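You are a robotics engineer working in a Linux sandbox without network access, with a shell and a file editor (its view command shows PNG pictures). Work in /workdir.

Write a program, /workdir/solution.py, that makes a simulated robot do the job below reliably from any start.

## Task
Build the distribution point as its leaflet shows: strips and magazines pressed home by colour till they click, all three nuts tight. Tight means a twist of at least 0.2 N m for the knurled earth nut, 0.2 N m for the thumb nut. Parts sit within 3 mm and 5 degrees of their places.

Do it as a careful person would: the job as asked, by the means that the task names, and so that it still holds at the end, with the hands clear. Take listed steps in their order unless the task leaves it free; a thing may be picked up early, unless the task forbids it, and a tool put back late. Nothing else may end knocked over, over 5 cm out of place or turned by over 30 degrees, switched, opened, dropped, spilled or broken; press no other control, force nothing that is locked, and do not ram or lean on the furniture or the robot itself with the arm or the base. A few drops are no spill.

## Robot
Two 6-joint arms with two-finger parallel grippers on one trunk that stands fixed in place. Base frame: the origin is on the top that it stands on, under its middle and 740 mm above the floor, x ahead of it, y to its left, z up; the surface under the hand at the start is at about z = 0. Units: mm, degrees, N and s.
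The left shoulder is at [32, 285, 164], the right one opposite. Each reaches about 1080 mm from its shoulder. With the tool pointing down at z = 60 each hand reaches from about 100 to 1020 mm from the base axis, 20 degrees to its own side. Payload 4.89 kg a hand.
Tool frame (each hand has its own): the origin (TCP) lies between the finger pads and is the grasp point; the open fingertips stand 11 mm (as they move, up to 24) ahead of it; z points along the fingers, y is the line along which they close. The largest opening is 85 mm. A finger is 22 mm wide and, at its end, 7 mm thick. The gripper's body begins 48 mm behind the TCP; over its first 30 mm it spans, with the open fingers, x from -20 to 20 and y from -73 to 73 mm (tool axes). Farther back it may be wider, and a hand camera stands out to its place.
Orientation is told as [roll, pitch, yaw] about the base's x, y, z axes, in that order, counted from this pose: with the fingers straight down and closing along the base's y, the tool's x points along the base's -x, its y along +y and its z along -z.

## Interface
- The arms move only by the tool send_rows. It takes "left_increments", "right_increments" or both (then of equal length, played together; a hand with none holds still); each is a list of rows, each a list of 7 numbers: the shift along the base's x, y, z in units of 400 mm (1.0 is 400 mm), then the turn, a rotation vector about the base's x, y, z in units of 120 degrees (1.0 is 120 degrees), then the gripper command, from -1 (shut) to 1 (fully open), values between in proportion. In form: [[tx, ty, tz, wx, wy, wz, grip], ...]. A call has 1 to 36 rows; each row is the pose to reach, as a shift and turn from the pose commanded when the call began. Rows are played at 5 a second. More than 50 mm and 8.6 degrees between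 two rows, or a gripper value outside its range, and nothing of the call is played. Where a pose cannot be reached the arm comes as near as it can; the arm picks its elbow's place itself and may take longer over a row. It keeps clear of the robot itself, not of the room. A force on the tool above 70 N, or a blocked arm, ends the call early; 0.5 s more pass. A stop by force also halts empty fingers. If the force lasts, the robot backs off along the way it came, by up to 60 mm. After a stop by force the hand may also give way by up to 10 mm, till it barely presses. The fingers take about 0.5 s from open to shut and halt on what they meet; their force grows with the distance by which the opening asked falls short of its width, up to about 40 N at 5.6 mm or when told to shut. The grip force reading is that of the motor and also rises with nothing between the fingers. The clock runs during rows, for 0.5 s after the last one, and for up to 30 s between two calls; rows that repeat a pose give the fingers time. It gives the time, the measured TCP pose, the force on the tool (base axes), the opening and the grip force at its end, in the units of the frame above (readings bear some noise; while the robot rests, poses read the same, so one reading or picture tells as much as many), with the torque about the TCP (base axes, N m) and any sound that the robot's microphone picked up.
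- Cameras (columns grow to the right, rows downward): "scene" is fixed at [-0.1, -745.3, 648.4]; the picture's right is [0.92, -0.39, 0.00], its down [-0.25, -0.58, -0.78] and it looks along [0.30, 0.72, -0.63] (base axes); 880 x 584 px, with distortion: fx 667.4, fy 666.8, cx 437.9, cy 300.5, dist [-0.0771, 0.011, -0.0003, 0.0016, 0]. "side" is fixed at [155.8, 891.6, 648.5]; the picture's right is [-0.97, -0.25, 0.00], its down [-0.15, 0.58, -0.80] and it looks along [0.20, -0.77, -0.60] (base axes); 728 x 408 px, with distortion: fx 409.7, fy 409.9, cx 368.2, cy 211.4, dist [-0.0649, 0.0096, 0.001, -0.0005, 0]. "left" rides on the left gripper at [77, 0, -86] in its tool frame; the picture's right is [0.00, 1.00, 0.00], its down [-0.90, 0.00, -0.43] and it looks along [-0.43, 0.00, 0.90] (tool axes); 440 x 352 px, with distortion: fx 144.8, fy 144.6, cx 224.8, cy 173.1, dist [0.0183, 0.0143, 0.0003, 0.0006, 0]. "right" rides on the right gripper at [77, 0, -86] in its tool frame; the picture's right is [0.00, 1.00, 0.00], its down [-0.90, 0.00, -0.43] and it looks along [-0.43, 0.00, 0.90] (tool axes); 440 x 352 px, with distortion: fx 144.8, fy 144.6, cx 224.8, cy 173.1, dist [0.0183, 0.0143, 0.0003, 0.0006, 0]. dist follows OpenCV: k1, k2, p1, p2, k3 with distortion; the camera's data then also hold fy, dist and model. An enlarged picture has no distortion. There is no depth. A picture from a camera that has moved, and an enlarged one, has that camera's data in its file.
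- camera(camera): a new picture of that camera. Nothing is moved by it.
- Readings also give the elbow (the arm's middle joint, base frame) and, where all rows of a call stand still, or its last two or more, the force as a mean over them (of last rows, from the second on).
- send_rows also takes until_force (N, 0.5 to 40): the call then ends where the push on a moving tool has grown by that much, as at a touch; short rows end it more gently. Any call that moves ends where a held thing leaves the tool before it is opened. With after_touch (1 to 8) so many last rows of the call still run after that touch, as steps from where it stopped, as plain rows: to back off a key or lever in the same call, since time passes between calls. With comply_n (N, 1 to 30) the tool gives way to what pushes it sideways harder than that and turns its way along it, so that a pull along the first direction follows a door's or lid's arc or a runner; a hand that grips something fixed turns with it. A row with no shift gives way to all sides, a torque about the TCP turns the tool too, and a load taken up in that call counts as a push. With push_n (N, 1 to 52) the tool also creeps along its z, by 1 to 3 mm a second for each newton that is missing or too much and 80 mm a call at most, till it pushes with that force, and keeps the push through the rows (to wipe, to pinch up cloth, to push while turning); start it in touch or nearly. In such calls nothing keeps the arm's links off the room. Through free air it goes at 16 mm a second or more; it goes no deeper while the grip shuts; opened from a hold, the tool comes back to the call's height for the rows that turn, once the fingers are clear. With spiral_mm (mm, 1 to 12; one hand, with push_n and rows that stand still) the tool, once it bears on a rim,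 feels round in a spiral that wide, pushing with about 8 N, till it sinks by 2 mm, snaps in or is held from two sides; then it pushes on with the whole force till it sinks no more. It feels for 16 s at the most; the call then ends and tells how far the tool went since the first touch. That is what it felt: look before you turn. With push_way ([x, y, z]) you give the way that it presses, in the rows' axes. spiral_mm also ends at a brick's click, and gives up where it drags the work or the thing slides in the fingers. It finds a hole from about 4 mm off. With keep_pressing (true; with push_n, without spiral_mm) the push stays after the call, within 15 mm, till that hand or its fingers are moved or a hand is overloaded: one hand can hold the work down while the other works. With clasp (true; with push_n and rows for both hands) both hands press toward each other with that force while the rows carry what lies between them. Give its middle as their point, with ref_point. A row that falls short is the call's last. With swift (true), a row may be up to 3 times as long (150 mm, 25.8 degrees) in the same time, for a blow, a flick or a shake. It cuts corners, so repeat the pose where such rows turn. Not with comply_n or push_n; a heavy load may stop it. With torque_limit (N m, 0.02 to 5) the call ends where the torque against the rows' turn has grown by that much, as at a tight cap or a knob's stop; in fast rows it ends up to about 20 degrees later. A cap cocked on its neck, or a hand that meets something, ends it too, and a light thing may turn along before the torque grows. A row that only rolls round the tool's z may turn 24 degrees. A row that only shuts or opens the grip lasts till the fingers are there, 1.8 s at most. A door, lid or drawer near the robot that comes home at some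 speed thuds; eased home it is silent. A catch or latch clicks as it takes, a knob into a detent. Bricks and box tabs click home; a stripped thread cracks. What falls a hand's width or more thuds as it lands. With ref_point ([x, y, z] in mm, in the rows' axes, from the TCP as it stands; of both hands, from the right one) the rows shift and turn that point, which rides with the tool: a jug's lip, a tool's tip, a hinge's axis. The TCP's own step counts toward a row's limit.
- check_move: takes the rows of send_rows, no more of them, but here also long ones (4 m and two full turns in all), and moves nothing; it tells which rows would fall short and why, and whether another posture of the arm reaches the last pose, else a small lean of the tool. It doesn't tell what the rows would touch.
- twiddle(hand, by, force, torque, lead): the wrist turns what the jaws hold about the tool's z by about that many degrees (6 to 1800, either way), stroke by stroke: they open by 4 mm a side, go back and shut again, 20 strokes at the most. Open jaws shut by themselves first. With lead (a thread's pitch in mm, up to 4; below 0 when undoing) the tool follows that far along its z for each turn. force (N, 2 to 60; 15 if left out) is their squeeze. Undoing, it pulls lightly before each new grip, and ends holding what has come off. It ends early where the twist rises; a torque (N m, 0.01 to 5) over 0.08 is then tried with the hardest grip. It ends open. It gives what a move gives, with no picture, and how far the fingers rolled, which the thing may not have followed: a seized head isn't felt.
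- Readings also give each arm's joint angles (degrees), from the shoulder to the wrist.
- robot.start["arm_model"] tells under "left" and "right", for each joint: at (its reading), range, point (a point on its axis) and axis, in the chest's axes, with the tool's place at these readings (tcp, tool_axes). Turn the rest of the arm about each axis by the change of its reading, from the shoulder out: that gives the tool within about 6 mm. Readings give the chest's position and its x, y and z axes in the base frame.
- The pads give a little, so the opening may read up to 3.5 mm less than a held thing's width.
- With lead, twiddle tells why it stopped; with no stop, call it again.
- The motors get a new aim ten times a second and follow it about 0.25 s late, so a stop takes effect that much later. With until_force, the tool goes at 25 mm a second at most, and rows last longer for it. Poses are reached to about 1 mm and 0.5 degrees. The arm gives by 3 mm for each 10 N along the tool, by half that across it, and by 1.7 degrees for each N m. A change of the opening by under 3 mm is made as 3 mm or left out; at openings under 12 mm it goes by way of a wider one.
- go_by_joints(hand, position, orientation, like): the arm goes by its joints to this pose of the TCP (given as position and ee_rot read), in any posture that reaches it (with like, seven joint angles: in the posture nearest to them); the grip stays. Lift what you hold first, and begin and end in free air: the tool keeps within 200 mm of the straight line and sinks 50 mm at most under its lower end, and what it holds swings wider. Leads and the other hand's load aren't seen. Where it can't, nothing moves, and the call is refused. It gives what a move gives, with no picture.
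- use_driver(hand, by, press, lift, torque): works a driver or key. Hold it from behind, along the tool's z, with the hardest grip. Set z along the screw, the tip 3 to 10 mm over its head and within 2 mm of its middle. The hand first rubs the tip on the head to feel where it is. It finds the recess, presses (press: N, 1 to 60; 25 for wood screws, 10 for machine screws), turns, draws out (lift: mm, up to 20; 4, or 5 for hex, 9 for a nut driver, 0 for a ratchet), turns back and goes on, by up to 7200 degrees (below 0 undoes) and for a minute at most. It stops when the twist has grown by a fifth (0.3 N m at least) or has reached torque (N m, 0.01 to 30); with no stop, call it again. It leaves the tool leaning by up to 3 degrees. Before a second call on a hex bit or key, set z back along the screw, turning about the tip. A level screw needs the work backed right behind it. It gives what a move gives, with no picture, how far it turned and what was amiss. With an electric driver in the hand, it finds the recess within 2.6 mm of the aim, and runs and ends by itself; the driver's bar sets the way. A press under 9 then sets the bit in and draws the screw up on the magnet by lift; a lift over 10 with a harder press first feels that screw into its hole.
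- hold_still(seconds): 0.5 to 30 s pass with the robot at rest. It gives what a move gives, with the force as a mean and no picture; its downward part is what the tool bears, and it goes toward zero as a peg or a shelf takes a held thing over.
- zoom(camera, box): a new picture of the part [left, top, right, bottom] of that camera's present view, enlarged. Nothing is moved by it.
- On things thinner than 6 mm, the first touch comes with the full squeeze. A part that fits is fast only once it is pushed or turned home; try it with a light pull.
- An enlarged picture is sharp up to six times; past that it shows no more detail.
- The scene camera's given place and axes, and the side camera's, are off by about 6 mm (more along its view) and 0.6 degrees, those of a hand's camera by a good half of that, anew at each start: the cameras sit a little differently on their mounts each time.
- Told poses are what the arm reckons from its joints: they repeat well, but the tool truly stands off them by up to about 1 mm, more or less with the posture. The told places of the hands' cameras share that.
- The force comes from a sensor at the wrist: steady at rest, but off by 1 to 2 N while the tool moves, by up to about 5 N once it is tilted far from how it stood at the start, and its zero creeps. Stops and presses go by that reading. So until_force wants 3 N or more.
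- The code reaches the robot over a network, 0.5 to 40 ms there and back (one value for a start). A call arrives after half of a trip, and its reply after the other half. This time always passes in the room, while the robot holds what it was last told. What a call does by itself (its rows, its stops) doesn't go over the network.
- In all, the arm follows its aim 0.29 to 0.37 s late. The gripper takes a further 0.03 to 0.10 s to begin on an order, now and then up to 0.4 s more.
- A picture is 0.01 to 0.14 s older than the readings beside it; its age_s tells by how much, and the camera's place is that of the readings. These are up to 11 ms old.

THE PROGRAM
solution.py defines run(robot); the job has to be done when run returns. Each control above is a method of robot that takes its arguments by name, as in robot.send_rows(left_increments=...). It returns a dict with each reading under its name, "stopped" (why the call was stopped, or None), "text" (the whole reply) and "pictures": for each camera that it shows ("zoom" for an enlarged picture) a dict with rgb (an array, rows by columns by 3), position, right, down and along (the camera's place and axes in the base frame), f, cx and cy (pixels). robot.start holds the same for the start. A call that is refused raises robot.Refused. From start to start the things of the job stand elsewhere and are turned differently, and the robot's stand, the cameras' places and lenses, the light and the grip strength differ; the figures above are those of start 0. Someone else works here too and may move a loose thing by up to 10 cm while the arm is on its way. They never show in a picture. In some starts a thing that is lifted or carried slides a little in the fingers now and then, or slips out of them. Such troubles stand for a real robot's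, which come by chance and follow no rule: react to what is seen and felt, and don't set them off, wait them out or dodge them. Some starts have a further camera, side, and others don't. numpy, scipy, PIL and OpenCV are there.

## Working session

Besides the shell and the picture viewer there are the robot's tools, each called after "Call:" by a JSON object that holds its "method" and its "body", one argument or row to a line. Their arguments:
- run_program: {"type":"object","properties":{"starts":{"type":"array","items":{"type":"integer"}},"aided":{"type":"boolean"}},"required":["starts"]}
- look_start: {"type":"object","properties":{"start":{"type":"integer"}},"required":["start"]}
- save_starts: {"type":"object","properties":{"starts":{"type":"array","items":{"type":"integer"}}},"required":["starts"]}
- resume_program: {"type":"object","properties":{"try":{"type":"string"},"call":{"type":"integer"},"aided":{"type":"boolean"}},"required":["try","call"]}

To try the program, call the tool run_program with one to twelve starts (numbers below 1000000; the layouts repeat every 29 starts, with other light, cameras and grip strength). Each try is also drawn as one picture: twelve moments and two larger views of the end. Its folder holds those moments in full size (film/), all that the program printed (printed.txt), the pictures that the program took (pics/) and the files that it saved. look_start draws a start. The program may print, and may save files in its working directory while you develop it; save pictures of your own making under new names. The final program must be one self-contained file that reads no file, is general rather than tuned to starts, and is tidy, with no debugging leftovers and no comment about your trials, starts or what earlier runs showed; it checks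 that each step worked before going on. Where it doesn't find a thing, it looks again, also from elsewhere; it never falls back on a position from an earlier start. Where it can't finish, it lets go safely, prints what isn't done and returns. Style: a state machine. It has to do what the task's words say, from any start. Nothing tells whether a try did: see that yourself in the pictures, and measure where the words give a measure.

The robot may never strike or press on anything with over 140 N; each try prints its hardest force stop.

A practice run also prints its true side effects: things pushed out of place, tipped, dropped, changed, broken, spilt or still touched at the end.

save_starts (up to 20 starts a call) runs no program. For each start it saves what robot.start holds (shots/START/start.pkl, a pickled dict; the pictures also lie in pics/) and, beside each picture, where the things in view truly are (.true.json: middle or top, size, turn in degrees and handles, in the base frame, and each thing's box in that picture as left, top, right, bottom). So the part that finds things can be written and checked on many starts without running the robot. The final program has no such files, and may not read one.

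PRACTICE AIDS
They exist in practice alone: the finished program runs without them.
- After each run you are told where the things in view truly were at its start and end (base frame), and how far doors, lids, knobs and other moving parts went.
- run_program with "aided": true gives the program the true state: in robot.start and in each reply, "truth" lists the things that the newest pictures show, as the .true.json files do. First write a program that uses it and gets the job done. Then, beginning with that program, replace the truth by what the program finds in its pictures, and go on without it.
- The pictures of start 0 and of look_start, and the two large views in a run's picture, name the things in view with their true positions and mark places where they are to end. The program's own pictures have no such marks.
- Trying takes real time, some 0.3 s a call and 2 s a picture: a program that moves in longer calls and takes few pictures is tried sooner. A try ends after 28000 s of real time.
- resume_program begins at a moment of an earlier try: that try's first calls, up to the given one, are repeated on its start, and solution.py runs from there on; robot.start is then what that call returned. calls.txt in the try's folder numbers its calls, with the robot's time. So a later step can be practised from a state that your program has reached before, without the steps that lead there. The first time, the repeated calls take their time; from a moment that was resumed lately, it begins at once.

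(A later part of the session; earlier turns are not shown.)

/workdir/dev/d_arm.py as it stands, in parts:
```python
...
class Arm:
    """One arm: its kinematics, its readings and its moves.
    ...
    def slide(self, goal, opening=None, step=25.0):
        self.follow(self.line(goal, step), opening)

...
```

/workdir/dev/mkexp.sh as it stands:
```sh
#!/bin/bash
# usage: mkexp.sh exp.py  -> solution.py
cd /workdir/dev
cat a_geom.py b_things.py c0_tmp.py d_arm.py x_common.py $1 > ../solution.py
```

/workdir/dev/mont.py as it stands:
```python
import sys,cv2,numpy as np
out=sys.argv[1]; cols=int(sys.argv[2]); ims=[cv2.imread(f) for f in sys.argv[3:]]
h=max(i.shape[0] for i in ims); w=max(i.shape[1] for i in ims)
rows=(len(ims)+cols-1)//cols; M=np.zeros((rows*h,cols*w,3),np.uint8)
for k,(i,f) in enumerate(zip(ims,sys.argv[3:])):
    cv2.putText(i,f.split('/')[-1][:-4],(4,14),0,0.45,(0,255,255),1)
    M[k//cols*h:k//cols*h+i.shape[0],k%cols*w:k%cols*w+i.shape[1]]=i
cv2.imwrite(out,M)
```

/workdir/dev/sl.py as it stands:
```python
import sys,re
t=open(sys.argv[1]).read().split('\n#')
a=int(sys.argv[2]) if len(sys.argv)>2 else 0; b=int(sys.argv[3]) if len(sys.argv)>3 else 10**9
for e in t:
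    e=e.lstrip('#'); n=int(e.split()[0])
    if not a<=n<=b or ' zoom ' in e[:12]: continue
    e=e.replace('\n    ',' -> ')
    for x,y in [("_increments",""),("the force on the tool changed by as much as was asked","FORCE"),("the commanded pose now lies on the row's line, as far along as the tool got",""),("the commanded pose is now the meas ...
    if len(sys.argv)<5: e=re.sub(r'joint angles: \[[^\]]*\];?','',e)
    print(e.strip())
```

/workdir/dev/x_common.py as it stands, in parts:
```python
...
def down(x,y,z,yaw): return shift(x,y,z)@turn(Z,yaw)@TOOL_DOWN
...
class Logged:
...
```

```bash
cd /workdir && python3 dev/sl.py runs/014_start0/log.txt 3 48 | cut -c1-260;  cd runs/014_start0 && python3 ../../dev/mont.py ../../pics/m.png 4 mag_hover.png mag_touch.png mag_pushed.png mag_end.png cover_hover.png cover_touch.png cover_pressed.png nut_down.png
```

```text
3 {right: 5 rows,last [99.1,54.6,-50.5,-0.35,0.24,2.7,-0.06]} real 1.8 -> t342.6; p[294.8,-198.1,149.1]; r[-0.1,-0.2,11.8]; F[-0.3,-0.5,0.5]; M[0.03,-0.02,0.04]; w39.9; ff0.1;
4 {right: 7 rows,last [0,0,-112,0,0,0,-0.06]} real 2.3 -> t344.7; p[294.9,-198.5,37.5]; r[-0.1,-0.3,11.8]; F[-0.4,-0.1,1.1]; M[-0.01,-0.01,0.03]; w39.7; ff0.1;
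5 {right: 1 rows,last [0,0,0,0,0,0,-1]} real 1.7 -> t345.8; p[295,-198.5,37.7]; r[-0.1,-0.3,11.8]; F[-0.7,-0.1,0.8]; mF[-0.61,-0.12,1.5]; M[0,-0.11,0.02]; w22.1; ff39.4;
7 {right: 2 rows,last [0,0,5,0,-0,-0,-1]} real 1.6 -> t346.9; p[294.7,-198.3,42.5]; r[-0.1,-0.3,11.8]; F[-0.5,-0.4,-0.6]; M[0.04,-0.06,0.02]; w22.1; ff39.1;
8 {right: 2 rows,last [0,0,10,0,0,0,-1]} real 1.6 -> t348.0; p[294.6,-198.6,52.3]; r[-0.1,-0.3,11.8]; F[-0.5,-0.2,-0.7]; M[0,-0.05,0]; w22.1; ff40.6;
9 {right: 2 rows,last [0,0,25,0,0,0,-1]} real 2.0 -> t349.1; p[294.3,-198.6,77.5]; r[-0.1,-0.2,11.8]; F[-0.4,-0.2,-1]; M[0,-0.05,0.01]; w22.1; ff40.0;
10 {right: 4 rows,last [0,0,60,0,0,0,-1]} real 3.4 -> t350.6; p[294.6,-198.3,137.8]; r[-0.1,-0.3,11.8]; F[-0.6,-0.2,-0.3]; M[0,-0.06,0.02]; w22.1; ff40.4;
11 {right: 2 rows,last [0,0,12,0,0,0,-1]} real 2.0 -> t351.7; p[294.5,-198.4,149.2]; r[-0.1,-0.3,11.8]; F[-0.3,-0.3,-0.8]; M[0.04,-0.04,0]; w22.1; ff39.9;
12 {right: 19 rows,last [44,314.5,0,-0,-0,-101.5,-1]} real 9.3 -> t356.2; p[339,115.9,149.4]; r[-0.1,-0.1,-89.6]; F[-0.7,-0.9,-0.3]; M[0.09,-0.07,0]; w22.1; ff40.3;
13 {right: 4 rows,last [0,0,-50,0,0,0,-1]} real 4.1 -> t357.7; p[339.2,116.3,99.4]; r[-0.1,-0.1,-89.6]; F[-0.4,-0.5,0.1]; M[0.04,-0.04,0.01]; w22.1; ff39.4;
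15 {right: 6 rows,last [0,0,-50,0,0,0,-1],until_force: 5} real 3.0 -> t359.2; p[339.1,116.6,89.4]; r[-0.1,-0.2,-89.6]; F[-0.3,-0.2,-0.1]; M[-0.02,-0.02,0]; w22.1; ff39.9;  STOP 3 (right hand): FORCE;
17 {right: 2 rows,last [0,0,0,0,0,0,-1],push_n: 8,spiral_mm: 3} real 43.6 -> t377.3; p[340.5,119.6,81.8]; r[-0.2,-0.2,-88.9]; F[-8.6,1.4,7.4]; mF[-1.09,-0.08,7.46]; M[0.05,-0.05,-0.26]; w22.1; ff40.2;  the right tool went since the first touch: [1.6,2.8,0]
18 {right: 7 rows,last [0,0,-21,0,0,0,-1],until_force: 10} real 3.6 -> t378.6; p[340.5,119.5,81.9]; r[-0.2,-0.1,-89]; F[-3.9,0.1,1.2]; M[0.04,-0.08,0.04]; w22.1; ff39.7;  STOP 4 (right hand): FORCE;
19 {right: 7 rows,last [0,0,-21,0,0,0,-1],until_force: 15} real 2.9 -> t379.9; p[340.6,119.4,82]; r[-0.3,-0.1,-89]; F[-3.9,0.1,1.4]; M[0.03,-0.1,0.01]; w22.1; ff40.0;  STOP 4 (right hand): FORCE;
20 {right: 7 rows,last [0,0,-21,0,0,0,-1],until_force: 20} real 3.1 -> t381.4; p[340.5,119.4,81.9]; r[-0.2,-0.1,-89]; F[-3.6,0.4,1.1]; M[0.02,-0.04,0.03]; w22.1; ff39.8;  STOP 5 (right hand): FORCE;
21 {right: 7 rows,last [0,0,-21,0,0,0,-1],until_force: 25} real 3.5 -> t383.1; p[340.5,119.4,80.8]; r[-0.3,-0.1,-89]; F[-3.9,1.4,-0.4]; M[-0.06,-0.11,0.01]; w22.1; ff40.0;  heard: snap; STOP 5 (right hand): FORCE;
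22 {right: 7 rows,last [0,0,-21,0,0,0,-1],until_force: 30} real 3.0 -> t384.8; p[340.6,119.3,80.8]; r[-0.2,-0.1,-89.1]; F[-3.4,0.7,0.9]; M[0.03,-0.04,0.05]; w22.1; ff39.7;  STOP 6 (right hand): FORCE;
24 {right: 3 rows,last [0,0,3,0,0,0,-1],until_force: 5} real 2.6 -> t386.3; p[341.3,118.5,80.9]; r[-0.2,-0.2,-89.3]; F[-1.1,-0.1,0.4]; M[-0.01,-0.04,-0.03]; w22.1; ff40.6;  STOP 3 (right hand): FORCE;
25 {right: 1 rows,last [0,0,0,0,0,0,-0.25]} real 1.2 -> t387.4; p[342.6,118.9,81]; r[-0.2,-0.2,-89.3]; F[-0.5,-0.2,0.2]; mF[-0.65,-0.13,0.39]; M[-0.02,-0.06,0.01]; w31.9; ff0.0;
26 {right: 5 rows,last [0,0,69.1,0,0,0,-0.25]} real 1.8 -> t389.1; p[342.1,118.5,149.8]; r[-0.2,-0.2,-89.3]; F[-0.3,-0.1,0]; M[-0.01,-0.02,0]; w31.9; ff0.1;
28 {right: 17 rows,last [57.9,-568.5,150.2,0.31,0,89.3,-0.25]} real 3.3 -> t393.2; p[400.4,-450.2,300]; r[0.5,0.1,-0.2]; F[-0.5,0.1,0.5]; M[-0.05,-0.04,0.02]; w31.9; ff0.0;
29 {left: 10 rows,last [-140.1,-169,-229.6,0,0,-33.1,-0.06]} real 3.2 -> t395.9; p[279.9,391,149.3]; r[0,0,-33.1]; F[0.2,0.1,0]; M[0,0.03,0.03]; w39.7; ff0.0;
30 {left: 5 rows,last [0,0,-68,0,0,0,-0.06]} real 1.4 -> t397.6; p[279.5,390.7,82.1]; r[0,0,-33.1]; F[0.3,0.2,0.3]; M[-0.01,0.05,0.01]; w39.7; ff0.1;
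31 {left: 1 rows,last [0,0,0,0,0,0,-1]} real 2.2 -> t398.7; p[279.4,390.6,82.2]; r[0,0,-33]; F[0.4,1.2,0.5]; mF[-0.02,0.31,1.03]; M[-0.31,0.01,0.01]; w14.1; ff39.9;
33 {left: 2 rows,last [0,0,5,0,0,0,-1]} real 1.3 -> t399.8; p[279.1,390.6,86.3]; r[0,0,-33.1]; F[0.1,-0.3,-2.7]; M[0.05,0.01,0]; w14.1; ff39.2;
34 {left: 2 rows,last [0,0,10,0,0,0,-1]} real 1.5 -> t400.9; p[279.4,391.3,96.9]; r[0,0,-33.1]; F[0.5,0.2,-3.7]; M[-0.02,0.06,0]; w14.1; ff40.0;
35 {left: 2 rows,last [0,0,25,0,0,0,-1]} real 1.4 -> t402.0; p[279.9,390.6,121.6]; r[0,0,-33.1]; F[0.6,0.4,-2.5]; M[-0.04,0.08,0.02]; w14.1; ff39.6;
36 {left: 4 rows,last [0,0,60,0,0,0,-1]} real 2.1 -> t403.5; p[280,391.7,182.9]; r[1.3,-0.4,-33.6]; F[0.9,3.7,-8.5]; M[0.41,-0.66,-0.27]; w15.5; ff38.9;  the left upper arm leant on something,up to 8 N
37 {left: 4 rows,last [0,0,47.1,0,0,0,-1]} real 1.9 -> t405.0; p[280.3,391.9,230.4]; r[1.5,-0.3,-33.5]; F[2.5,3.7,-7.9]; M[0.52,-0.57,-0.21]; w16.4; ff40.2;  the left upper arm leant on something,up to 7 N
38 {left: 12 rows,last [-5.3,-275.9,-0.4,-0.46,1.52,-56.5,-1]} real 3.8 -> t408.1; p[274.2,114.5,228.3]; r[-1.5,0.5,-89.3]; F[0.4,0.1,-2.8]; M[0.03,0.04,0.01]; w14.1; ff40.0;  the left upper arm leant on something,up to 6 N
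39 {left: 4 rows,last [0.8,1.5,-38.3,-0.49,-1.5,-0.71,-1]} real 1.8 -> t409.6; p[275.2,117.1,190]; r[0,0,-89.9]; F[0.4,1.6,-2.9]; M[0.17,0.06,0.13]; w14.1; ff39.7;
41 {left: 12 rows,last [0,0,-90,-0,0,0,-1],until_force: 5} real 2.4 -> t411.0; p[275.2,116.5,183.7]; r[0,-0.2,-89.9]; F[0.9,-1.4,-2.3]; M[0.1,0.01,0.15]; w14.1; ff39.8;  STOP 2 (left hand): FORCE;
43 {left: 2 rows,last [0,0,0,0,0,0,-1],push_n: 8,spiral_mm: 4} real 7.2 -> t414.6; p[275.5,112.9,172]; r[-0.3,1.2,-89.5]; F[0.5,-0.7,-1.5]; mF[0.1,-2.59,2.27]; M[0.19,-0.1,0.08]; w14.1; ff39.7;  the left tool went since the first touch: [0,-2.9,-10.8]; STOP 2 
44 {left: 9 rows,last [0,0,-36,0,0,0,-1],until_force: 12} real 1.9 -> t415.8; p[275.6,111.5,170.7]; r[-0.4,0.3,-89.6]; F[0.7,-3.8,-4.2]; M[-0.35,-0.08,-0.05]; w14.1; ff40.0;  STOP 3 (left hand): FORCE;
46 {left: 1 rows,last [0,0,0,0,0,0,-0.25]} real 2.5 -> t417.4; p[275.1,111.4,170.8]; r[-0.4,0.4,-89.7]; F[0.4,-0.2,-0.2]; mF[0.48,-0.44,-0.63]; M[0.04,0.07,0.02]; w31.5; ff0.2;
47 {left: 4 rows,last [0,0,29.3,0,0,0,-0.25]} real 1.1 -> t418.9; p[275.6,112.7,200.3]; r[-0.2,0.9,-89.7]; F[0.3,-0.2,-0.6]; M[0.03,0.04,0.01]; w31.5; ff0.0;
48 {left: 17 rows,last [169.4,26.3,-50.3,-0.55,-0.86,89.7,0.06]} real 3.9 -> t423.0; p[445,139.2,150.8]; r[0,0.1,0.1]; F[-0.6,0.1,0.4]; M[-0.01,-0.1,0.02]; w45.6; ff0.0;
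```

View /workdir/pics/m.png

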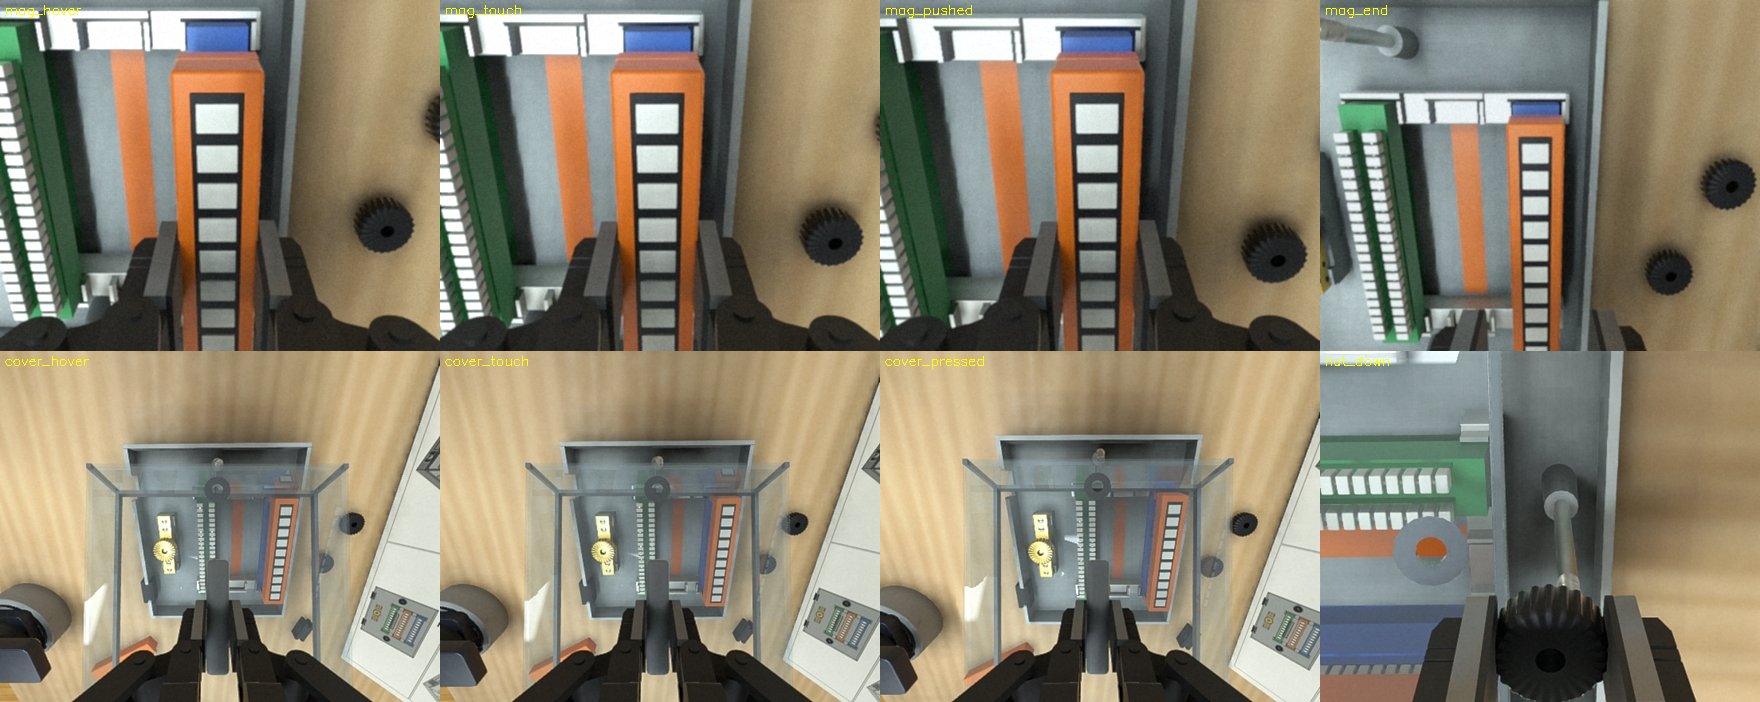

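```bash
cd /workdir
cd dev && cat > x7.py <<'EOF'
def keep(A,name,box):
    p=A.robot.zoom(camera=A.side,box=list(box))['pictures']['zoom']
    p['reading']={k:v for k,v in A.reply.items() if k not in('pictures','arm_model')}
    cv2.imwrite(name+'.png',p['rgb'][:,:,::-1]); pickle.dump(p,open(name+'.pkl','wb'))
def run(robot):
    t=time.time()
    pickle.dump(robot.start,open('start.pkl','wb'))
    robot=Logged(robot)
    L,R=Arm(robot,'left'),Arm(robot,'right')
    for A in (L,R):
        p=A.at.copy(); p[2,3]=414; A.slide(p,step=45)
    L.slide(down(347,600,414,0),step=45)
    def fingers(A):
        keep(A,A.side+'_f',(135,150,315,294)); keep(A,A.side+'_fl',(125,185,199,244)); keep(A,A.side+'_fr',(251,185,325,244))
    for y in (-900,-650,-400,-150):
        R.slide(down(347,y,414,0),step=45); keep(R,'s%d'%y,(103,0,347,195))
    fingers(R)
    R.slide(down(347,-600,414,0),step=45)
    for y in (350,100):
        L.slide(down(347,y,414,0),step=45); keep(L,'s%d'%y,(103,0,347,195))
    fingers(L)
    print('real',t,time.time()-t)
EOF
./mkexp.sh x7.py; (top -b -d 20 -n 10 > /tmp/top.log &)
```

```text
(no output)
```

Call:
{"method": "run_program", "body": {
  "starts": [1,2,3,4,7,8,11,13,15,18,22,26]
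}}

```text
start 1: the program ran to its end; ended at 25 s after 22 calls; force stops 0; side effects: none; picture: runs/015_start1/film.png
truly, at the start (base frame, mm): distribution case middle [312.0, 66.0, 49.0], turned -96.0 degrees; cable grommet middle [496.0, -134.0, 10.0], turned -36.0 degrees; cable grommet middle [133.0, 36.0, 10.0], turned 124.0 degrees; earth bar middle [419.0, -240.0, 6.0], turned 23.0 degrees; case cover middle [283.0, 363.0, 38.0], turned -141.0 degrees; terminal strip middle [419.0, -138.0, 16.0], turned -78.0 degrees; arrester magazine middle [377.0, -294.0, 14.0], turned -5.0 degrees; terminal strip middle [155.0, -186.0, 10.0], turned 169.0 degrees; arrester magazine middle [227.0, -261.0, 14.0], turned 10.0 degrees; terminal strip middle [261.0, -141.0, 16.0], turned -98.0 degrees; arrester magazine middle [387.0, -437.0, 11.0], turned -150.0 degrees; knurled earth nut middle [474.0, -55.0, 8.0], turned 70.0 degrees; thumb nut middle [472.0, 213.0, 8.0], turned -125.0 degrees; thumb nut middle [470.0, 42.0, 8.0], turned -123.0 degrees; distribution point leaflet middle [631.0, 94.0, 133.0], turned -90.0 degrees
truly, at the end (base frame, mm): distribution case middle [312.0, 66.0, 49.0], turned -96.0 degrees; cable grommet middle [496.0, -134.0, 10.0], turned -36.0 degrees; cable grommet middle [133.0, 36.0, 10.0], turned 124.0 degrees; earth bar middle [419.0, -240.0, 6.0], turned 23.0 degrees; case cover middle [283.0, 363.0, 38.0], turned -141.0 degrees; terminal strip middle [419.0, -138.0, 16.0], turned -78.0 degrees; arrester magazine middle [377.0, -294.0, 14.0], turned -5.0 degrees; terminal strip middle [155.0, -186.0, 10.0], turned 169.0 degrees; arrester magazine middle [227.0, -261.0, 14.0], turned 10.0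 degrees; terminal strip middle [261.0, -141.0, 16.0], turned -98.0 degrees; arrester magazine middle [387.0, -437.0, 11.0], turned -150.0 degrees; knurled earth nut middle [474.0, -55.0, 8.0], turned 70.0 degrees; thumb nut middle [472.0, 213.0, 8.0], turned -125.0 degrees; thumb nut middle [470.0, 42.0, 8.0], turned -123.0 degrees; distribution point leaflet middle [631.0, 94.0, 133.0], turned -90.0 degrees; white kit box right lid wing middle [258.0, -720.0, 1.0], turned to 0.0 degrees (shut 90.0, open 0.0)
truly, parts that move: white kit box right lid wing turns from 90 (shut) to 0 (open) degrees: 0 at the start, 0 to 0 on the way, 0 at the end
real 1798321231.01341 39.29083514213562

start 2: the program ran to its end; ended at 25 s after 22 calls; force stops 0; side effects: none; picture: runs/015_start2/film.png
truly, at the start (base frame, mm): distribution case middle [304.0, 94.0, 49.0], turned -103.0 degrees; cable grommet middle [487.0, -21.0, 10.0], turned 75.0 degrees; cable grommet middle [568.0, -286.0, 10.0], turned 8.0 degrees; earth bar middle [431.0, -392.0, 6.0], turned -28.0 degrees; case cover middle [306.0, 380.0, 38.0], turned 23.0 degrees; terminal strip middle [401.0, -182.0, 16.0], turned -101.0 degrees; arrester magazine middle [328.0, -290.0, 14.0], turned 2.0 degrees; terminal strip middle [229.0, -119.0, 10.0], turned 93.0 degrees; arrester magazine middle [198.0, -212.0, 14.0], turned -3.0 degrees; terminal strip middle [315.0, -185.0, 16.0], turned -101.0 degrees; arrester magazine middle [300.0, -388.0, 11.0], turned -12.0 degrees; knurled earth nut middle [339.0, -73.0, 8.0], turned -101.0 degrees; thumb nut middle [489.0, 167.0, 8.0], turned -28.0 degrees; thumb nut middle [490.0, 48.0, 8.0], turned -179.0 degrees; distribution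 point leaflet middle [626.0, 65.0, 133.0], turned -90.0 degrees
truly, at the end (base frame, mm): distribution case middle [304.0, 94.0, 49.0], turned -103.0 degrees; cable grommet middle [487.0, -21.0, 10.0], turned 75.0 degrees; cable grommet middle [568.0, -286.0, 10.0], turned 8.0 degrees; earth bar middle [431.0, -392.0, 6.0], turned -28.0 degrees; case cover middle [306.0, 380.0, 38.0], turned 23.0 degrees; terminal strip middle [401.0, -182.0, 16.0], turned -101.0 degrees; arrester magazine middle [328.0, -290.0, 14.0], turned 2.0 degrees; terminal strip middle [229.0, -119.0, 10.0], turned 93.0 degrees; arrester magazine middle [198.0, -212.0, 14.0], turned -3.0 degrees; terminal strip middle [315.0, -185.0, 16.0], turned -101.0 degrees; arrester magazine middle [300.0, -388.0, 11.0], turned -12.0 degrees; knurled earth nut middle [339.0, -73.0, 8.0], turned -101.0 degrees; thumb nut middle [489.0, 167.0, 8.0], turned -28.0 degrees; thumb nut middle [490.0, 48.0, 8.0], turned -179.0 degrees; distribution point leaflet middle [626.0, 65.0, 133.0], turned -90.0 degrees; white kit box right lid wing middle [259.0, -720.0, 1.0], turned to 0.0 degrees (shut 90.0, open 0.0)
truly, parts that move: white kit box right lid wing turns from 90 (shut) to 0 (open) degrees: 0 at the start, 0 to 0 on the way, 0 at the end
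real 1798321195.3052227 40.47612476348877

start 3: the program ran to its end; ended at 25 s after 22 calls; force stops 0; side effects: none; picture: runs/015_start3/film.png
truly, at the start (base frame, mm): distribution case middle [330.0, -35.0, 49.0], turned -90.0 degrees; cable grommet middle [235.0, -176.0, 10.0], turned 70.0 degrees; cable grommet middle [493.0, -132.0, 10.0], turned -124.0 degrees; earth bar middle [205.0, -338.0, 6.0], turned 124.0 degrees; case cover middle [236.0, 231.0, 38.0], turned 156.0 degrees; terminal strip middle [441.0, -261.0, 10.0], turned -6.0 degrees; arrester magazine middle [449.0, -369.0, 11.0], turned 157.0 degrees; terminal strip middle [136.0, -146.0, 10.0], turned -179.0 degrees; arrester magazine middle [316.0, -368.0, 14.0], turned -2.0 degrees; terminal strip middle [317.0, -257.0, 16.0], turned -102.0 degrees; arrester magazine middle [236.0, -449.0, 11.0], turned 22.0 degrees; knurled earth nut middle [389.0, -205.0, 8.0], turned 71.0 degrees; thumb nut middle [461.0, 65.0, 8.0], turned 56.0 degrees; thumb nut middle [468.0, -63.0, 8.0], turned 123.0 degrees; distribution point leaflet middle [626.0, -35.0, 133.0], turned -90.0 degrees
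truly, at the end (base frame, mm): distribution case middle [330.0, -35.0, 49.0], turned -90.0 degrees; cable grommet middle [235.0, -176.0, 10.0], turned 70.0 degrees; cable grommet middle [493.0, -132.0, 10.0], turned -124.0 degrees; earth bar middle [205.0, -338.0, 6.0], turned 124.0 degrees; case cover middle [236.0, 231.0, 38.0], turned 156.0 degrees; terminal strip middle [441.0, -261.0, 10.0], turned -6.0 degrees; arrester magazine middle [449.0, -369.0, 11.0], turned 157.0 degrees; terminal strip middle [136.0, -146.0, 10.0], turned -179.0 degrees; arrester magazine middle [316.0, -368.0, 14.0], turned -2.0 degrees; terminal strip middle [317.0, -257.0, 16.0], turned -102.0 degrees; arrester magazine middle [236.0, -449.0, 11.0], turned 22.0 degrees; knurled earth nut middle [389.0, -205.0, 8.0], turned 71.0 degrees; thumb nut middle [461.0, 65.0, 8.0], turned 56.0 degrees; thumb nut middle [468.0, -63.0, 8.0], turned 123.0 degrees; distribution point leaflet middle [626.0, -35.0, 133.0], turned -90.0 degrees
truly, parts that move: white kit box right back ear turns from 90 (shut) to 0 (open) degrees: 0 at the start, 0 to 0 on the way, 0 at the end
real 1798321191.1833212 42.649346351623535

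start 4: the program ran to its end; ended at 25 s after 22 calls; force stops 0; side effects: none; picture: runs/015_start4/film.png
truly, at the start (base frame, mm): distribution case middle [319.0, 78.0, 49.0], turned -94.0 degrees; cable grommet middle [355.0, -147.0, 10.0], turned -11.0 degrees; cable grommet middle [455.0, -249.0, 10.0], turned -153.0 degrees; earth bar middle [178.0, -295.0, 6.0], turned -147.0 degrees; case cover middle [359.0, 358.0, 38.0], turned -117.0 degrees; terminal strip middle [416.0, -131.0, 16.0], turned -75.0 degrees; arrester magazine middle [301.0, -299.0, 14.0], turned 6.0 degrees; terminal strip middle [119.0, -62.0, 10.0], turned 91.0 degrees; arrester magazine middle [317.0, -235.0, 14.0], turned 7.0 degrees; terminal strip middle [229.0, -111.0, 10.0], turned 21.0 degrees; arrester magazine middle [419.0, -393.0, 11.0], turned -80.0 degrees; knurled earth nut middle [477.0, -75.0, 8.0], turned 62.0 degrees; thumb nut middle [473.0, 148.0, 8.0], turned -105.0 degrees; thumb nut middle [491.0, -2.0, 8.0], turned -83.0 degrees; distribution point leaflet middle [629.0, 64.0, 133.0], turned -91.0 degrees
truly, at the end (base frame, mm): distribution case middle [319.0, 78.0, 49.0], turned -94.0 degrees; cable grommet middle [355.0, -147.0, 10.0], turned -11.0 degrees; cable grommet middle [455.0, -249.0, 10.0], turned -153.0 degrees; earth bar middle [178.0, -295.0, 6.0], turned -147.0 degrees; case cover middle [359.0, 358.0, 38.0], turned -117.0 degrees; terminal strip middle [416.0, -131.0, 16.0], turned -75.0 degrees; arrester magazine middle [301.0, -299.0, 14.0], turned 6.0 degrees; terminal strip middle [119.0, -62.0, 10.0], turned 91.0 degrees; arrester magazine middle [317.0, -235.0, 14.0], turned 7.0 degrees; terminal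 strip middle [229.0, -111.0, 10.0], turned 21.0 degrees; arrester magazine middle [419.0, -393.0, 11.0], turned -80.0 degrees; knurled earth nut middle [477.0, -75.0, 8.0], turned 62.0 degrees; thumb nut middle [473.0, 148.0, 8.0], turned -105.0 degrees; thumb nut middle [491.0, -2.0, 8.0], turned -83.0 degrees; distribution point leaflet middle [629.0, 64.0, 133.0], turned -91.0 degrees; white kit box right lid wing middle [259.0, -720.0, 1.0], turned to 0.0 degrees (shut 90.0, open 0.0)
truly, parts that move: white kit box right lid wing turns from 90 (shut) to 0 (open) degrees: 0 at the start, 0 to 0 on the way, 0 at the end
real 1798321232.715521 38.22603893280029

start 7: the program ran to its end; ended at 27 s after 22 calls; force stops 0; side effects: none; picture: runs/015_start7/film.png
truly, at the start (base frame, mm): distribution case middle [330.0, 65.0, 49.0], turned -90.0 degrees; cable grommet middle [473.0, 125.0, 10.0], turned -116.0 degrees; cable grommet middle [152.0, 2.0, 10.0], turned 70.0 degrees; earth bar middle [126.0, -261.0, 6.0], turned -167.0 degrees; case cover middle [274.0, 382.0, 38.0], turned -174.0 degrees; terminal strip middle [444.0, -113.0, 10.0], turned 164.0 degrees; arrester magazine middle [245.0, -333.0, 14.0], turned 14.0 degrees; terminal strip middle [165.0, -158.0, 10.0], turned 90.0 degrees; arrester magazine middle [407.0, -274.0, 14.0], turned 31.0 degrees; terminal strip middle [275.0, -180.0, 10.0], turned 141.0 degrees; arrester magazine middle [285.0, -445.0, 11.0], turned -70.0 degrees; knurled earth nut middle [477.0, -49.0, 8.0], turned 87.0 degrees; thumb nut middle [477.0, 187.0, 8.0], turned -153.0 degrees; thumb nut middle [481.0, 62.0, 8.0], turned 76.0 degrees; distribution point leaflet middle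 [631.0, 73.0, 133.0], turned -89.0 degrees
truly, at the end (base frame, mm): distribution case middle [330.0, 65.0, 49.0], turned -90.0 degrees; cable grommet middle [473.0, 125.0, 10.0], turned -116.0 degrees; cable grommet middle [152.0, 2.0, 10.0], turned 70.0 degrees; earth bar middle [126.0, -261.0, 6.0], turned -167.0 degrees; case cover middle [274.0, 382.0, 38.0], turned -174.0 degrees; terminal strip middle [444.0, -113.0, 10.0], turned 164.0 degrees; arrester magazine middle [245.0, -333.0, 14.0], turned 14.0 degrees; terminal strip middle [165.0, -158.0, 10.0], turned 90.0 degrees; arrester magazine middle [407.0, -274.0, 14.0], turned 31.0 degrees; terminal strip middle [275.0, -180.0, 10.0], turned 141.0 degrees; arrester magazine middle [285.0, -445.0, 11.0], turned -70.0 degrees; knurled earth nut middle [477.0, -49.0, 8.0], turned 87.0 degrees; thumb nut middle [477.0, 187.0, 8.0], turned -153.0 degrees; thumb nut middle [481.0, 62.0, 8.0], turned 76.0 degrees; distribution point leaflet middle [631.0, 73.0, 133.0], turned -89.0 degrees; white kit box right lid wing middle [258.0, -720.0, 1.0], turned to 0.0 degrees (shut 90.0, open 0.0)
truly, parts that move: white kit box right back ear turns from 90 (shut) to 0 (open) degrees: 0 at the start, 0 to 0 on the way, 0 at the end; white kit box right lid wing turns from 90 (shut) to 0 (open) degrees: 0 at the start, 0 to 0 on the way, 0 at the end
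real 1798321232.1394224 40.15716242790222

start 8: the program ran to its end; ended at 24 s after 22 calls; force stops 0; side effects: none; picture: runs/015_start8/film.png
truly, at the start (base frame, mm): distribution case middle [281.0, 104.0, 49.0], turned 59.0 degrees; cable grommet middle [528.0, -258.0, 10.0], turned -42.0 degrees; cable grommet middle [85.0, -42.0, 10.0], turned 122.0 degrees; earth bar middle [411.0, -272.0, 6.0], turned 143.0 degrees; case cover middle [295.0, 373.0, 38.0], turned -89.0 degrees; terminal strip middle [414.0, -146.0, 10.0], turned 2.0 degrees; arrester magazine middle [208.0, -323.0, 11.0], turned 0.0 degrees; terminal strip middle [243.0, -141.0, 16.0], turned -85.0 degrees; arrester magazine middle [285.0, -257.0, 14.0], turned 13.0 degrees; terminal strip middle [294.0, -151.0, 16.0], turned -81.0 degrees; arrester magazine middle [424.0, -413.0, 11.0], turned 13.0 degrees; knurled earth nut middle [463.0, -40.0, 8.0], turned -101.0 degrees; thumb nut middle [484.0, 146.0, 8.0], turned -47.0 degrees; thumb nut middle [485.0, 55.0, 8.0], turned 101.0 degrees; distribution point leaflet middle [626.0, 65.0, 133.0], turned -90.0 degrees
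truly, at the end (base frame, mm): distribution case middle [281.0, 104.0, 49.0], turned 59.0 degrees; cable grommet middle [528.0, -258.0, 10.0], turned -42.0 degrees; cable grommet middle [85.0, -42.0, 10.0], turned 122.0 degrees; earth bar middle [411.0, -272.0, 6.0], turned 143.0 degrees; case cover middle [295.0, 373.0, 38.0], turned -89.0 degrees; terminal strip middle [414.0, -146.0, 10.0], turned 2.0 degrees; arrester magazine middle [208.0, -323.0, 11.0], turned 0.0 degrees; terminal strip middle [243.0, -141.0, 16.0], turned -85.0 degrees; arrester magazine middle [285.0, -257.0, 14.0], turned 13.0 degrees; terminal strip middle [294.0, -151.0, 16.0], turned -81.0 degrees; arrester magazine middle [424.0, -413.0, 11.0], turned 13.0 degrees; knurled earth nut middle [463.0, -40.0, 8.0], turned -101.0 degrees; thumb nut middle [484.0, 146.0, 8.0], turned -47.0 degrees; thumb nut middle [485.0, 55.0, 8.0], turned 101.0 degrees; distribution point leaflet middle [626.0, 65.0, 133.0], turned -90.0 degrees; white kit box right lid wing middle [259.0, -720.0, 1.0], turned to 0.0 degrees (shut 90.0, open 0.0)
truly, parts that move: white kit box right lid wing turns from 90 (shut) to 0 (open) degrees: 0 at the start, 0 to 0 on the way, 0 at the end
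real 1798321154.9184296 42.580049991607666

start 11: the program ran to its end; ended at 23 s after 22 calls; force stops 0; side effects: none; picture: runs/015_start11/film.png
truly, at the start (base frame, mm): distribution case middle [319.0, -135.0, 49.0], turned -88.0 degrees; cable grommet middle [485.0, -470.0, 10.0], turned -55.0 degrees; cable grommet middle [148.0, -293.0, 10.0], turned -156.0 degrees; earth bar middle [403.0, -493.0, 6.0], turned -2.0 degrees; case cover middle [350.0, 139.0, 38.0], turned -148.0 degrees; terminal strip middle [397.0, -345.0, 10.0], turned -35.0 degrees; arrester magazine middle [289.0, -481.0, 11.0], turned 152.0 degrees; terminal strip middle [171.0, -196.0, 10.0], turned 99.0 degrees; arrester magazine middle [236.0, -352.0, 11.0], turned 94.0 degrees; terminal strip middle [308.0, -342.0, 16.0], turned -89.0 degrees; arrester magazine middle [194.0, -574.0, 14.0], turned -12.0 degrees; knurled earth nut middle [492.0, -302.0, 8.0], turned -140.0 degrees; thumb nut middle [477.0, -60.0, 8.0], turned -53.0 degrees; thumb nut middle [448.0, -170.0, 8.0], turned 84.0 degrees; distribution point leaflet middle [629.0, -203.0, 133.0], turned -90.0 degrees; white kit box right lid wing middle [258.0, -920.0, 1.0], turned to 0.0 degrees (shut 90.0, open 0.0)
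truly, at the end (base frame, mm): distribution case middle [319.0, -135.0, 49.0], turned -88.0 degrees; cable grommet middle [485.0, -470.0, 10.0], turned -55.0 degrees; cable grommet middle [148.0, -293.0, 10.0], turned -156.0 degrees; earth bar middle [403.0, -493.0, 6.0], turned -2.0 degrees; case cover middle [350.0, 139.0, 38.0], turned -148.0 degrees; terminal strip middle [397.0, -345.0, 10.0], turned -35.0 degrees; arrester magazine middle [289.0, -481.0, 11.0], turned 152.0 degrees; terminal strip middle [171.0, -196.0, 10.0], turned 99.0 degrees; arrester magazine middle [236.0, -352.0, 11.0], turned 94.0 degrees; terminal strip middle [308.0, -342.0, 16.0], turned -89.0 degrees; arrester magazine middle [194.0, -574.0, 14.0], turned -12.0 degrees; knurled earth nut middle [492.0, -302.0, 8.0], turned -140.0 degrees; thumb nut middle [477.0, -60.0, 8.0], turned -53.0 degrees; thumb nut middle [448.0, -170.0, 8.0], turned 84.0 degrees
truly, parts that move: white kit box right lid wing turns from 90 (shut) to 0 (open) degrees: 0 at the start, 0 to 0 on the way, 0 at the end
real 1798321155.75962 42.204477310180664

start 13: the program ran to its end; ended at 24 s after 22 calls; force stops 0; side effects: none; picture: runs/015_start13/film.png
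truly, at the start (base frame, mm): distribution case middle [291.0, 163.0, 49.0], turned -81.0 degrees; cable grommet middle [116.0, 39.0, 10.0], turned -27.0 degrees; cable grommet middle [352.0, -187.0, 10.0], turned -39.0 degrees; earth bar middle [507.0, -197.0, 6.0], turned 96.0 degrees; case cover middle [349.0, 435.0, 38.0], turned 174.0 degrees; terminal strip middle [359.0, -52.0, 16.0], turned -78.0 degrees; arrester magazine middle [229.0, -259.0, 14.0], turned 8.0 degrees; terminal strip middle [59.0, -131.0, 10.0], turned 51.0 degrees; arrester magazine middle [224.0, -199.0, 11.0], turned 174.0 degrees; terminal strip middle [220.0, -98.0, 10.0], turned 125.0 degrees; arrester magazine middle [204.0, -353.0, 11.0], turned 131.0 degrees; knurled earth nut middle [416.0, -94.0, 8.0], turned -72.0 degrees; thumb nut middle [433.0, 221.0, 8.0], turned -128.0 degrees; thumb nut middle [422.0, -40.0, 8.0], turned 159.0 degrees; distribution point leaflet middle [585.0, 108.0, 133.0], turned -91.0 degrees
truly, at the end (base frame, mm): distribution case middle [291.0, 163.0, 49.0], turned -81.0 degrees; cable grommet middle [116.0, 39.0, 10.0], turned -27.0 degrees; cable grommet middle [352.0, -187.0, 10.0], turned -39.0 degrees; earth bar middle [507.0, -197.0, 6.0], turned 96.0 degrees; case cover middle [349.0, 435.0, 38.0], turned 174.0 degrees; terminal strip middle [359.0, -52.0, 16.0], turned -78.0 degrees; arrester magazine middle [229.0, -259.0, 14.0], turned 8.0 degrees; terminal strip middle [59.0, -131.0, 10.0], turned 51.0 degrees; arrester magazine middle [224.0, -199.0, 11.0], turned 174.0 degrees; terminal strip middle [220.0, -98.0, 10.0], turned 125.0 degrees; arrester magazine middle [204.0, -353.0, 11.0], turned 131.0 degrees; knurled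 earth nut middle [416.0, -94.0, 8.0], turned -72.0 degrees; thumb nut middle [433.0, 221.0, 8.0], turned -128.0 degrees; thumb nut middle [422.0, -40.0, 8.0], turned 159.0 degrees; distribution point leaflet middle [585.0, 108.0, 133.0], turned -91.0 degrees; white kit box right lid wing middle [208.0, -670.0, 1.0], turned to 0.0 degrees (shut 90.0, open 0.0)
truly, parts that move: white kit box right side turns from 90 (shut) to 0 (open) degrees: 0 at the start, 0 to 0 on the way, 0 at the end; white kit box right lid wing turns from 90 (shut) to 0 (open) degrees: 0 at the start, 0 to 0 on the way, 0 at the end
real 1798321231.674391 37.00095295906067

start 15: the program ran to its end; ended at 25 s after 22 calls; force stops 0; side effects: none; picture: runs/015_start15/film.png
truly, at the start (base frame, mm): distribution case middle [310.0, -4.0, 49.0], turned -105.0 degrees; cable grommet middle [506.0, -138.0, 10.0], turned -81.0 degrees; cable grommet middle [176.0, -356.0, 10.0], turned 132.0 degrees; earth bar middle [458.0, -198.0, 6.0], turned 23.0 degrees; case cover middle [257.0, 271.0, 38.0], turned -162.0 degrees; terminal strip middle [364.0, -249.0, 10.0], turned -86.0 degrees; arrester magazine middle [413.0, -389.0, 14.0], turned -8.0 degrees; terminal strip middle [93.0, -82.0, 10.0], turned 7.0 degrees; arrester magazine middle [386.0, -341.0, 14.0], turned 2.0 degrees; terminal strip middle [308.0, -227.0, 16.0], turned -93.0 degrees; arrester magazine middle [359.0, -492.0, 11.0], turned -63.0 degrees; knurled earth nut middle [468.0, -142.0, 8.0], turned 97.0 degrees; thumb nut middle [481.0, 44.0, 8.0], turned -87.0 degrees; thumb nut middle [470.0, -72.0, 8.0], turned 15.0 degrees; distribution point leaflet middle [626.0, -35.0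, 133.0], turned -90.0 degrees
truly, at the end (base frame, mm): distribution case middle [310.0, -4.0, 49.0], turned -105.0 degrees; cable grommet middle [506.0, -138.0, 10.0], turned -81.0 degrees; cable grommet middle [176.0, -356.0, 10.0], turned 132.0 degrees; earth bar middle [458.0, -198.0, 6.0], turned 23.0 degrees; case cover middle [257.0, 271.0, 38.0], turned -162.0 degrees; terminal strip middle [364.0, -249.0, 10.0], turned -86.0 degrees; arrester magazine middle [413.0, -389.0, 14.0], turned -8.0 degrees; terminal strip middle [93.0, -82.0, 10.0], turned 7.0 degrees; arrester magazine middle [386.0, -341.0, 14.0], turned 2.0 degrees; terminal strip middle [308.0, -227.0, 16.0], turned -93.0 degrees; arrester magazine middle [359.0, -492.0, 11.0], turned -63.0 degrees; knurled earth nut middle [468.0, -142.0, 8.0], turned 97.0 degrees; thumb nut middle [481.0, 44.0, 8.0], turned -87.0 degrees; thumb nut middle [470.0, -72.0, 8.0], turned 15.0 degrees; distribution point leaflet middle [626.0, -35.0, 133.0], turned -90.0 degrees
real 1798321155.2336473 43.33529782295227

start 18: the program ran to its end; ended at 24 s after 22 calls; force stops 0; side effects: none; picture: runs/015_start18/film.png
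truly, at the start (base frame, mm): distribution case middle [344.0, -136.0, 49.0], turned -89.0 degrees; cable grommet middle [156.0, -277.0, 10.0], turned -165.0 degrees; cable grommet middle [487.0, -24.0, 10.0], turned -45.0 degrees; earth bar middle [100.0, -222.0, 6.0], turned 81.0 degrees; case cover middle [289.0, 145.0, 38.0], turned -1.0 degrees; terminal strip middle [435.0, -356.0, 10.0], turned 178.0 degrees; arrester magazine middle [303.0, -486.0, 14.0], turned -8.0 degrees; terminal strip middle [210.0, -370.0, 16.0], turned -89.0 degrees; arrester magazine middle [306.0, -436.0, 14.0], turned 4.0 degrees; terminal strip middle [265.0, -324.0, 16.0], turned -86.0 degrees; arrester magazine middle [155.0, -568.0, 11.0], turned 1.0 degrees; knurled earth nut middle [461.0, -279.0, 8.0], turned -75.0 degrees; thumb nut middle [485.0, -90.0, 8.0], turned -142.0 degrees; thumb nut middle [479.0, -196.0, 8.0], turned -99.0 degrees; white kit box lid flap middle [150.0, -811.0, 1.0], turned to 0.0 degrees (shut 90.0, open 0.0); distribution point leaflet middle [629.0, -153.0, 133.0], turned -93.0 degrees
truly, at the end (base frame, mm): distribution case middle [344.0, -136.0, 49.0], turned -89.0 degrees; cable grommet middle [156.0, -277.0, 10.0], turned -165.0 degrees; cable grommet middle [487.0, -24.0, 10.0], turned -45.0 degrees; earth bar middle [100.0, -222.0, 6.0], turned 81.0 degrees; case cover middle [289.0, 145.0, 38.0], turned -1.0 degrees; terminal strip middle [435.0, -356.0, 10.0], turned 178.0 degrees; arrester magazine middle [303.0, -486.0, 14.0], turned -8.0 degrees; terminal strip middle [210.0, -370.0, 16.0], turned -89.0 degrees; arrester magazine middle [306.0, -436.0, 14.0], turned 4.0 degrees; terminal strip middle [265.0, -324.0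, 16.0], turned -86.0 degrees; arrester magazine middle [155.0, -568.0, 11.0], turned 1.0 degrees; knurled earth nut middle [461.0, -279.0, 8.0], turned -75.0 degrees; thumb nut middle [485.0, -90.0, 8.0], turned -142.0 degrees; thumb nut middle [479.0, -196.0, 8.0], turned -99.0 degrees
truly, parts that move: white kit box lid flap turns from 90 (shut) to 0 (open) degrees: 0 at the start, 0 to 0 on the way, 0 at the end; white kit box lid turns from 90 (shut) to 0 (open) degrees: 0 at the start, 0 to 0 on the way, 0 at the end
real 1798321195.489168 40.70983576774597

start 22: the program ran to its end; ended at 25 s after 22 calls; force stops 0; side effects: none; picture: runs/015_start22/film.png
truly, at the start (base frame, mm): distribution case middle [324.0, -50.0, 49.0], turned -88.0 degrees; cable grommet middle [483.0, -362.0, 10.0], turned 139.0 degrees; cable grommet middle [196.0, -38.0, 10.0], turned 75.0 degrees; earth bar middle [220.0, -304.0, 6.0], turned 178.0 degrees; case cover middle [226.0, 228.0, 38.0], turned 74.0 degrees; terminal strip middle [448.0, -245.0, 16.0], turned -70.0 degrees; arrester magazine middle [331.0, -384.0, 14.0], turned -6.0 degrees; terminal strip middle [135.0, -145.0, 10.0], turned -74.0 degrees; arrester magazine middle [294.0, -340.0, 14.0], turned 0.0 degrees; terminal strip middle [300.0, -241.0, 16.0], turned -94.0 degrees; arrester magazine middle [271.0, -474.0, 11.0], turned -16.0 degrees; knurled earth nut middle [466.0, -94.0, 8.0], turned 47.0 degrees; thumb nut middle [423.0, 109.0, 8.0], turned 174.0 degrees; thumb nut middle [477.0, -30.0, 8.0], turned 129.0 degrees; distribution point leaflet middle [621.0, -103.0, 133.0], turned -87.0 degrees
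truly, at the end (base frame, mm): distribution case middle [324.0, -50.0, 49.0], turned -88.0 degrees; cable grommet middle [483.0, -362.0, 10.0], turned 139.0 degrees; cable grommet middle [196.0, -38.0, 10.0], turned 75.0 degrees; earth bar middle [220.0, -304.0, 6.0], turned 178.0 degrees; case cover middle [226.0, 228.0, 38.0], turned 74.0 degrees; terminal strip middle [448.0, -245.0, 16.0], turned -70.0 degrees; arrester magazine middle [331.0, -384.0, 14.0], turned -6.0 degrees; terminal strip middle [135.0, -145.0, 10.0], turned -74.0 degrees; arrester magazine middle [294.0, -340.0, 14.0], turned 0.0 degrees; terminal strip middle [300.0, -241.0, 16.0], turned -94.0 degrees; arrester magazine middle [271.0, -474.0, 11.0], turned -16.0 degrees; knurled earth nut middle [466.0, -94.0, 8.0], turned 47.0 degrees; thumb nut middle [423.0, 109.0, 8.0], turned 174.0 degrees; thumb nut middle [477.0, -30.0, 8.0], turned 129.0 degrees
truly, parts that move: white kit box right back ear turns from 90 (shut) to 0 (open) degrees: 0 at the start, 0 to 0 on the way, 0 at the end
real 1798321154.6421683 44.12018942832947

start 26: the program ran to its end; ended at 24 s after 22 calls; force stops 0; side effects: none; picture: runs/015_start26/film.png
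truly, at the start (base frame, mm): distribution case middle [199.0, 89.0, 49.0], turned -6.0 degrees; cable grommet middle [456.0, -140.0, 10.0], turned -48.0 degrees; cable grommet middle [442.0, -289.0, 10.0], turned 102.0 degrees; earth bar middle [593.0, -214.0, 6.0], turned -169.0 degrees; case cover middle [349.0, 362.0, 38.0], turned -35.0 degrees; terminal strip middle [402.0, -82.0, 16.0], turned -85.0 degrees; arrester magazine middle [293.0, -292.0, 14.0], turned -7.0 degrees; terminal strip middle [183.0, -134.0, 10.0], turned 152.0 degrees; arrester magazine middle [305.0, -240.0, 14.0], turned 1.0 degrees; terminal strip middle [335.0, -143.0, 16.0], turned -85.0 degrees; arrester magazine middle [247.0, -378.0, 11.0], turned -16.0 degrees; knurled earth nut middle [396.0, 56.0, 8.0], turned 99.0 degrees; thumb nut middle [476.0, 101.0, 8.0], turned 85.0 degrees; thumb nut middle [484.0, 155.0, 8.0], turned 101.0 degrees; distribution point leaflet middle [618.0, 56.0, 133.0], turned -89.0 degrees
truly, at the end (base frame, mm): distribution case middle [199.0, 89.0, 49.0], turned -6.0 degrees; cable grommet middle [456.0, -140.0, 10.0], turned -48.0 degrees; cable grommet middle [442.0, -289.0, 10.0], turned 102.0 degrees; earth bar middle [593.0, -214.0, 6.0], turned -169.0 degrees; case cover middle [349.0, 362.0, 38.0], turned -35.0 degrees; terminal strip middle [402.0, -82.0, 16.0], turned -85.0 degrees; arrester magazine middle [293.0, -292.0, 14.0], turned -7.0 degrees; terminal strip middle [183.0, -134.0, 10.0], turned 152.0 degrees; arrester magazine middle [305.0, -240.0, 14.0], turned 1.0 degrees; terminal strip middle [335.0, -143.0, 16.0], turned -85.0 degrees; arrester magazine middle [247.0, -378.0, 11.0], turned -16.0 degrees; knurled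 earth nut middle [396.0, 56.0, 8.0], turned 99.0 degrees; thumb nut middle [476.0, 101.0, 8.0], turned 85.0 degrees; thumb nut middle [484.0, 155.0, 8.0], turned 101.0 degrees; distribution point leaflet middle [618.0, 56.0, 133.0], turned -89.0 degrees; white kit box right lid wing middle [258.0, -720.0, 1.0], turned to 0.0 degrees (shut 90.0, open 0.0)
truly, parts that move: white kit box right lid wing turns from 90 (shut) to 0 (open) degrees: 0 at the start, 0 to 0 on the way, 0 at the end
real 1798321193.8448982 42.51534914970398
```

```bash
cd /workdir; grep -h real runs/0[12]*/printed.txt; grep -A3 "PID USER" /tmp/top.log | head -20
```

```text
real 1798321231.01341 39.29083514213562
real 1798321155.75962 42.204477310180664
real 1798321231.674391 37.00095295906067
real 1798321155.2336473 43.33529782295227
real 1798321195.489168 40.70983576774597
real 1798321195.3052227 40.47612476348877
real 1798321154.6421683 44.12018942832947
real 1798321193.8448982 42.51534914970398
real 1798321191.1833212 42.649346351623535
real 1798321232.715521 38.22603893280029
real 1798321232.1394224 40.15716242790222
real 1798321154.9184296 42.580049991607666
  PID USER      PR  NI    VIRT    RES    SHR S  %CPU  %MEM     TIME+ COMMAND
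    1 root      10 -10   65596  13540  10132 S   0.0   0.3   0:15.02 process_a+
    2 root      20   0       0      0      0 S   0.0   0.0   0:00.00 kthreadd
    3 root      20   0       0      0      0 S   0.0   0.0   0:00.00 pool_work+
--
  PID USER      PR  NI    VIRT    RES    SHR S  %CPU  %MEM     TIME+ COMMAND
  438 root      20   0   21176  15584   5556 S   0.5   0.4   0:25.04 python3.13
 1312 root      20   0       0      0      0 I   0.2   0.0   0:08.34 kdamond.0
    1 root      10 -10   64972  13020  10132 S   0.1   0.3   0:15.05 process_a+
--
  PID USER      PR  NI    VIRT    RES    SHR S  %CPU  %MEM     TIME+ COMMAND
 2497 agent     20   0  404236  92444  47136 S   2.0   2.3   0:00.41 python3.13
 2476 agent     20   0  404232  92120  46832 S   1.9   2.3   0:00.39 python3.13
 2491 agent     20   0  404392  92556  47100 S   1.9   2.3   0:00.39 python3.13
--
  PID USER      PR  NI    VIRT    RES    SHR S  %CPU  %MEM     TIME+ COMMAND
  438 root      20   0   21176  15584   5556 S   0.5   0.4   0:25.24 python3.13
    1 root      10 -10   70192  16980  10132 S   0.4   0.4   0:15.25 process_a+
 2491 agent     20   0  404392  93544  48056 S   0.4   2.3   0:00.47 python3.13
--
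```

```bash
cd /workdir/runs && python3 ../dev/mont.py ../pics/m.png 4 015_start13/s-650.png 015_start13/s-400.png 015_start13/s-150.png 015_start13/s100.png 015_start13/s350.png 015_start13/left_f.png 015_start13/right_fl.png 015_start13/right_fr.png 015_start11/s-650.png 015_start11/s-400.png 015_start11/s-150.png 015_start11/s100.png
```

```text
(no output)
```

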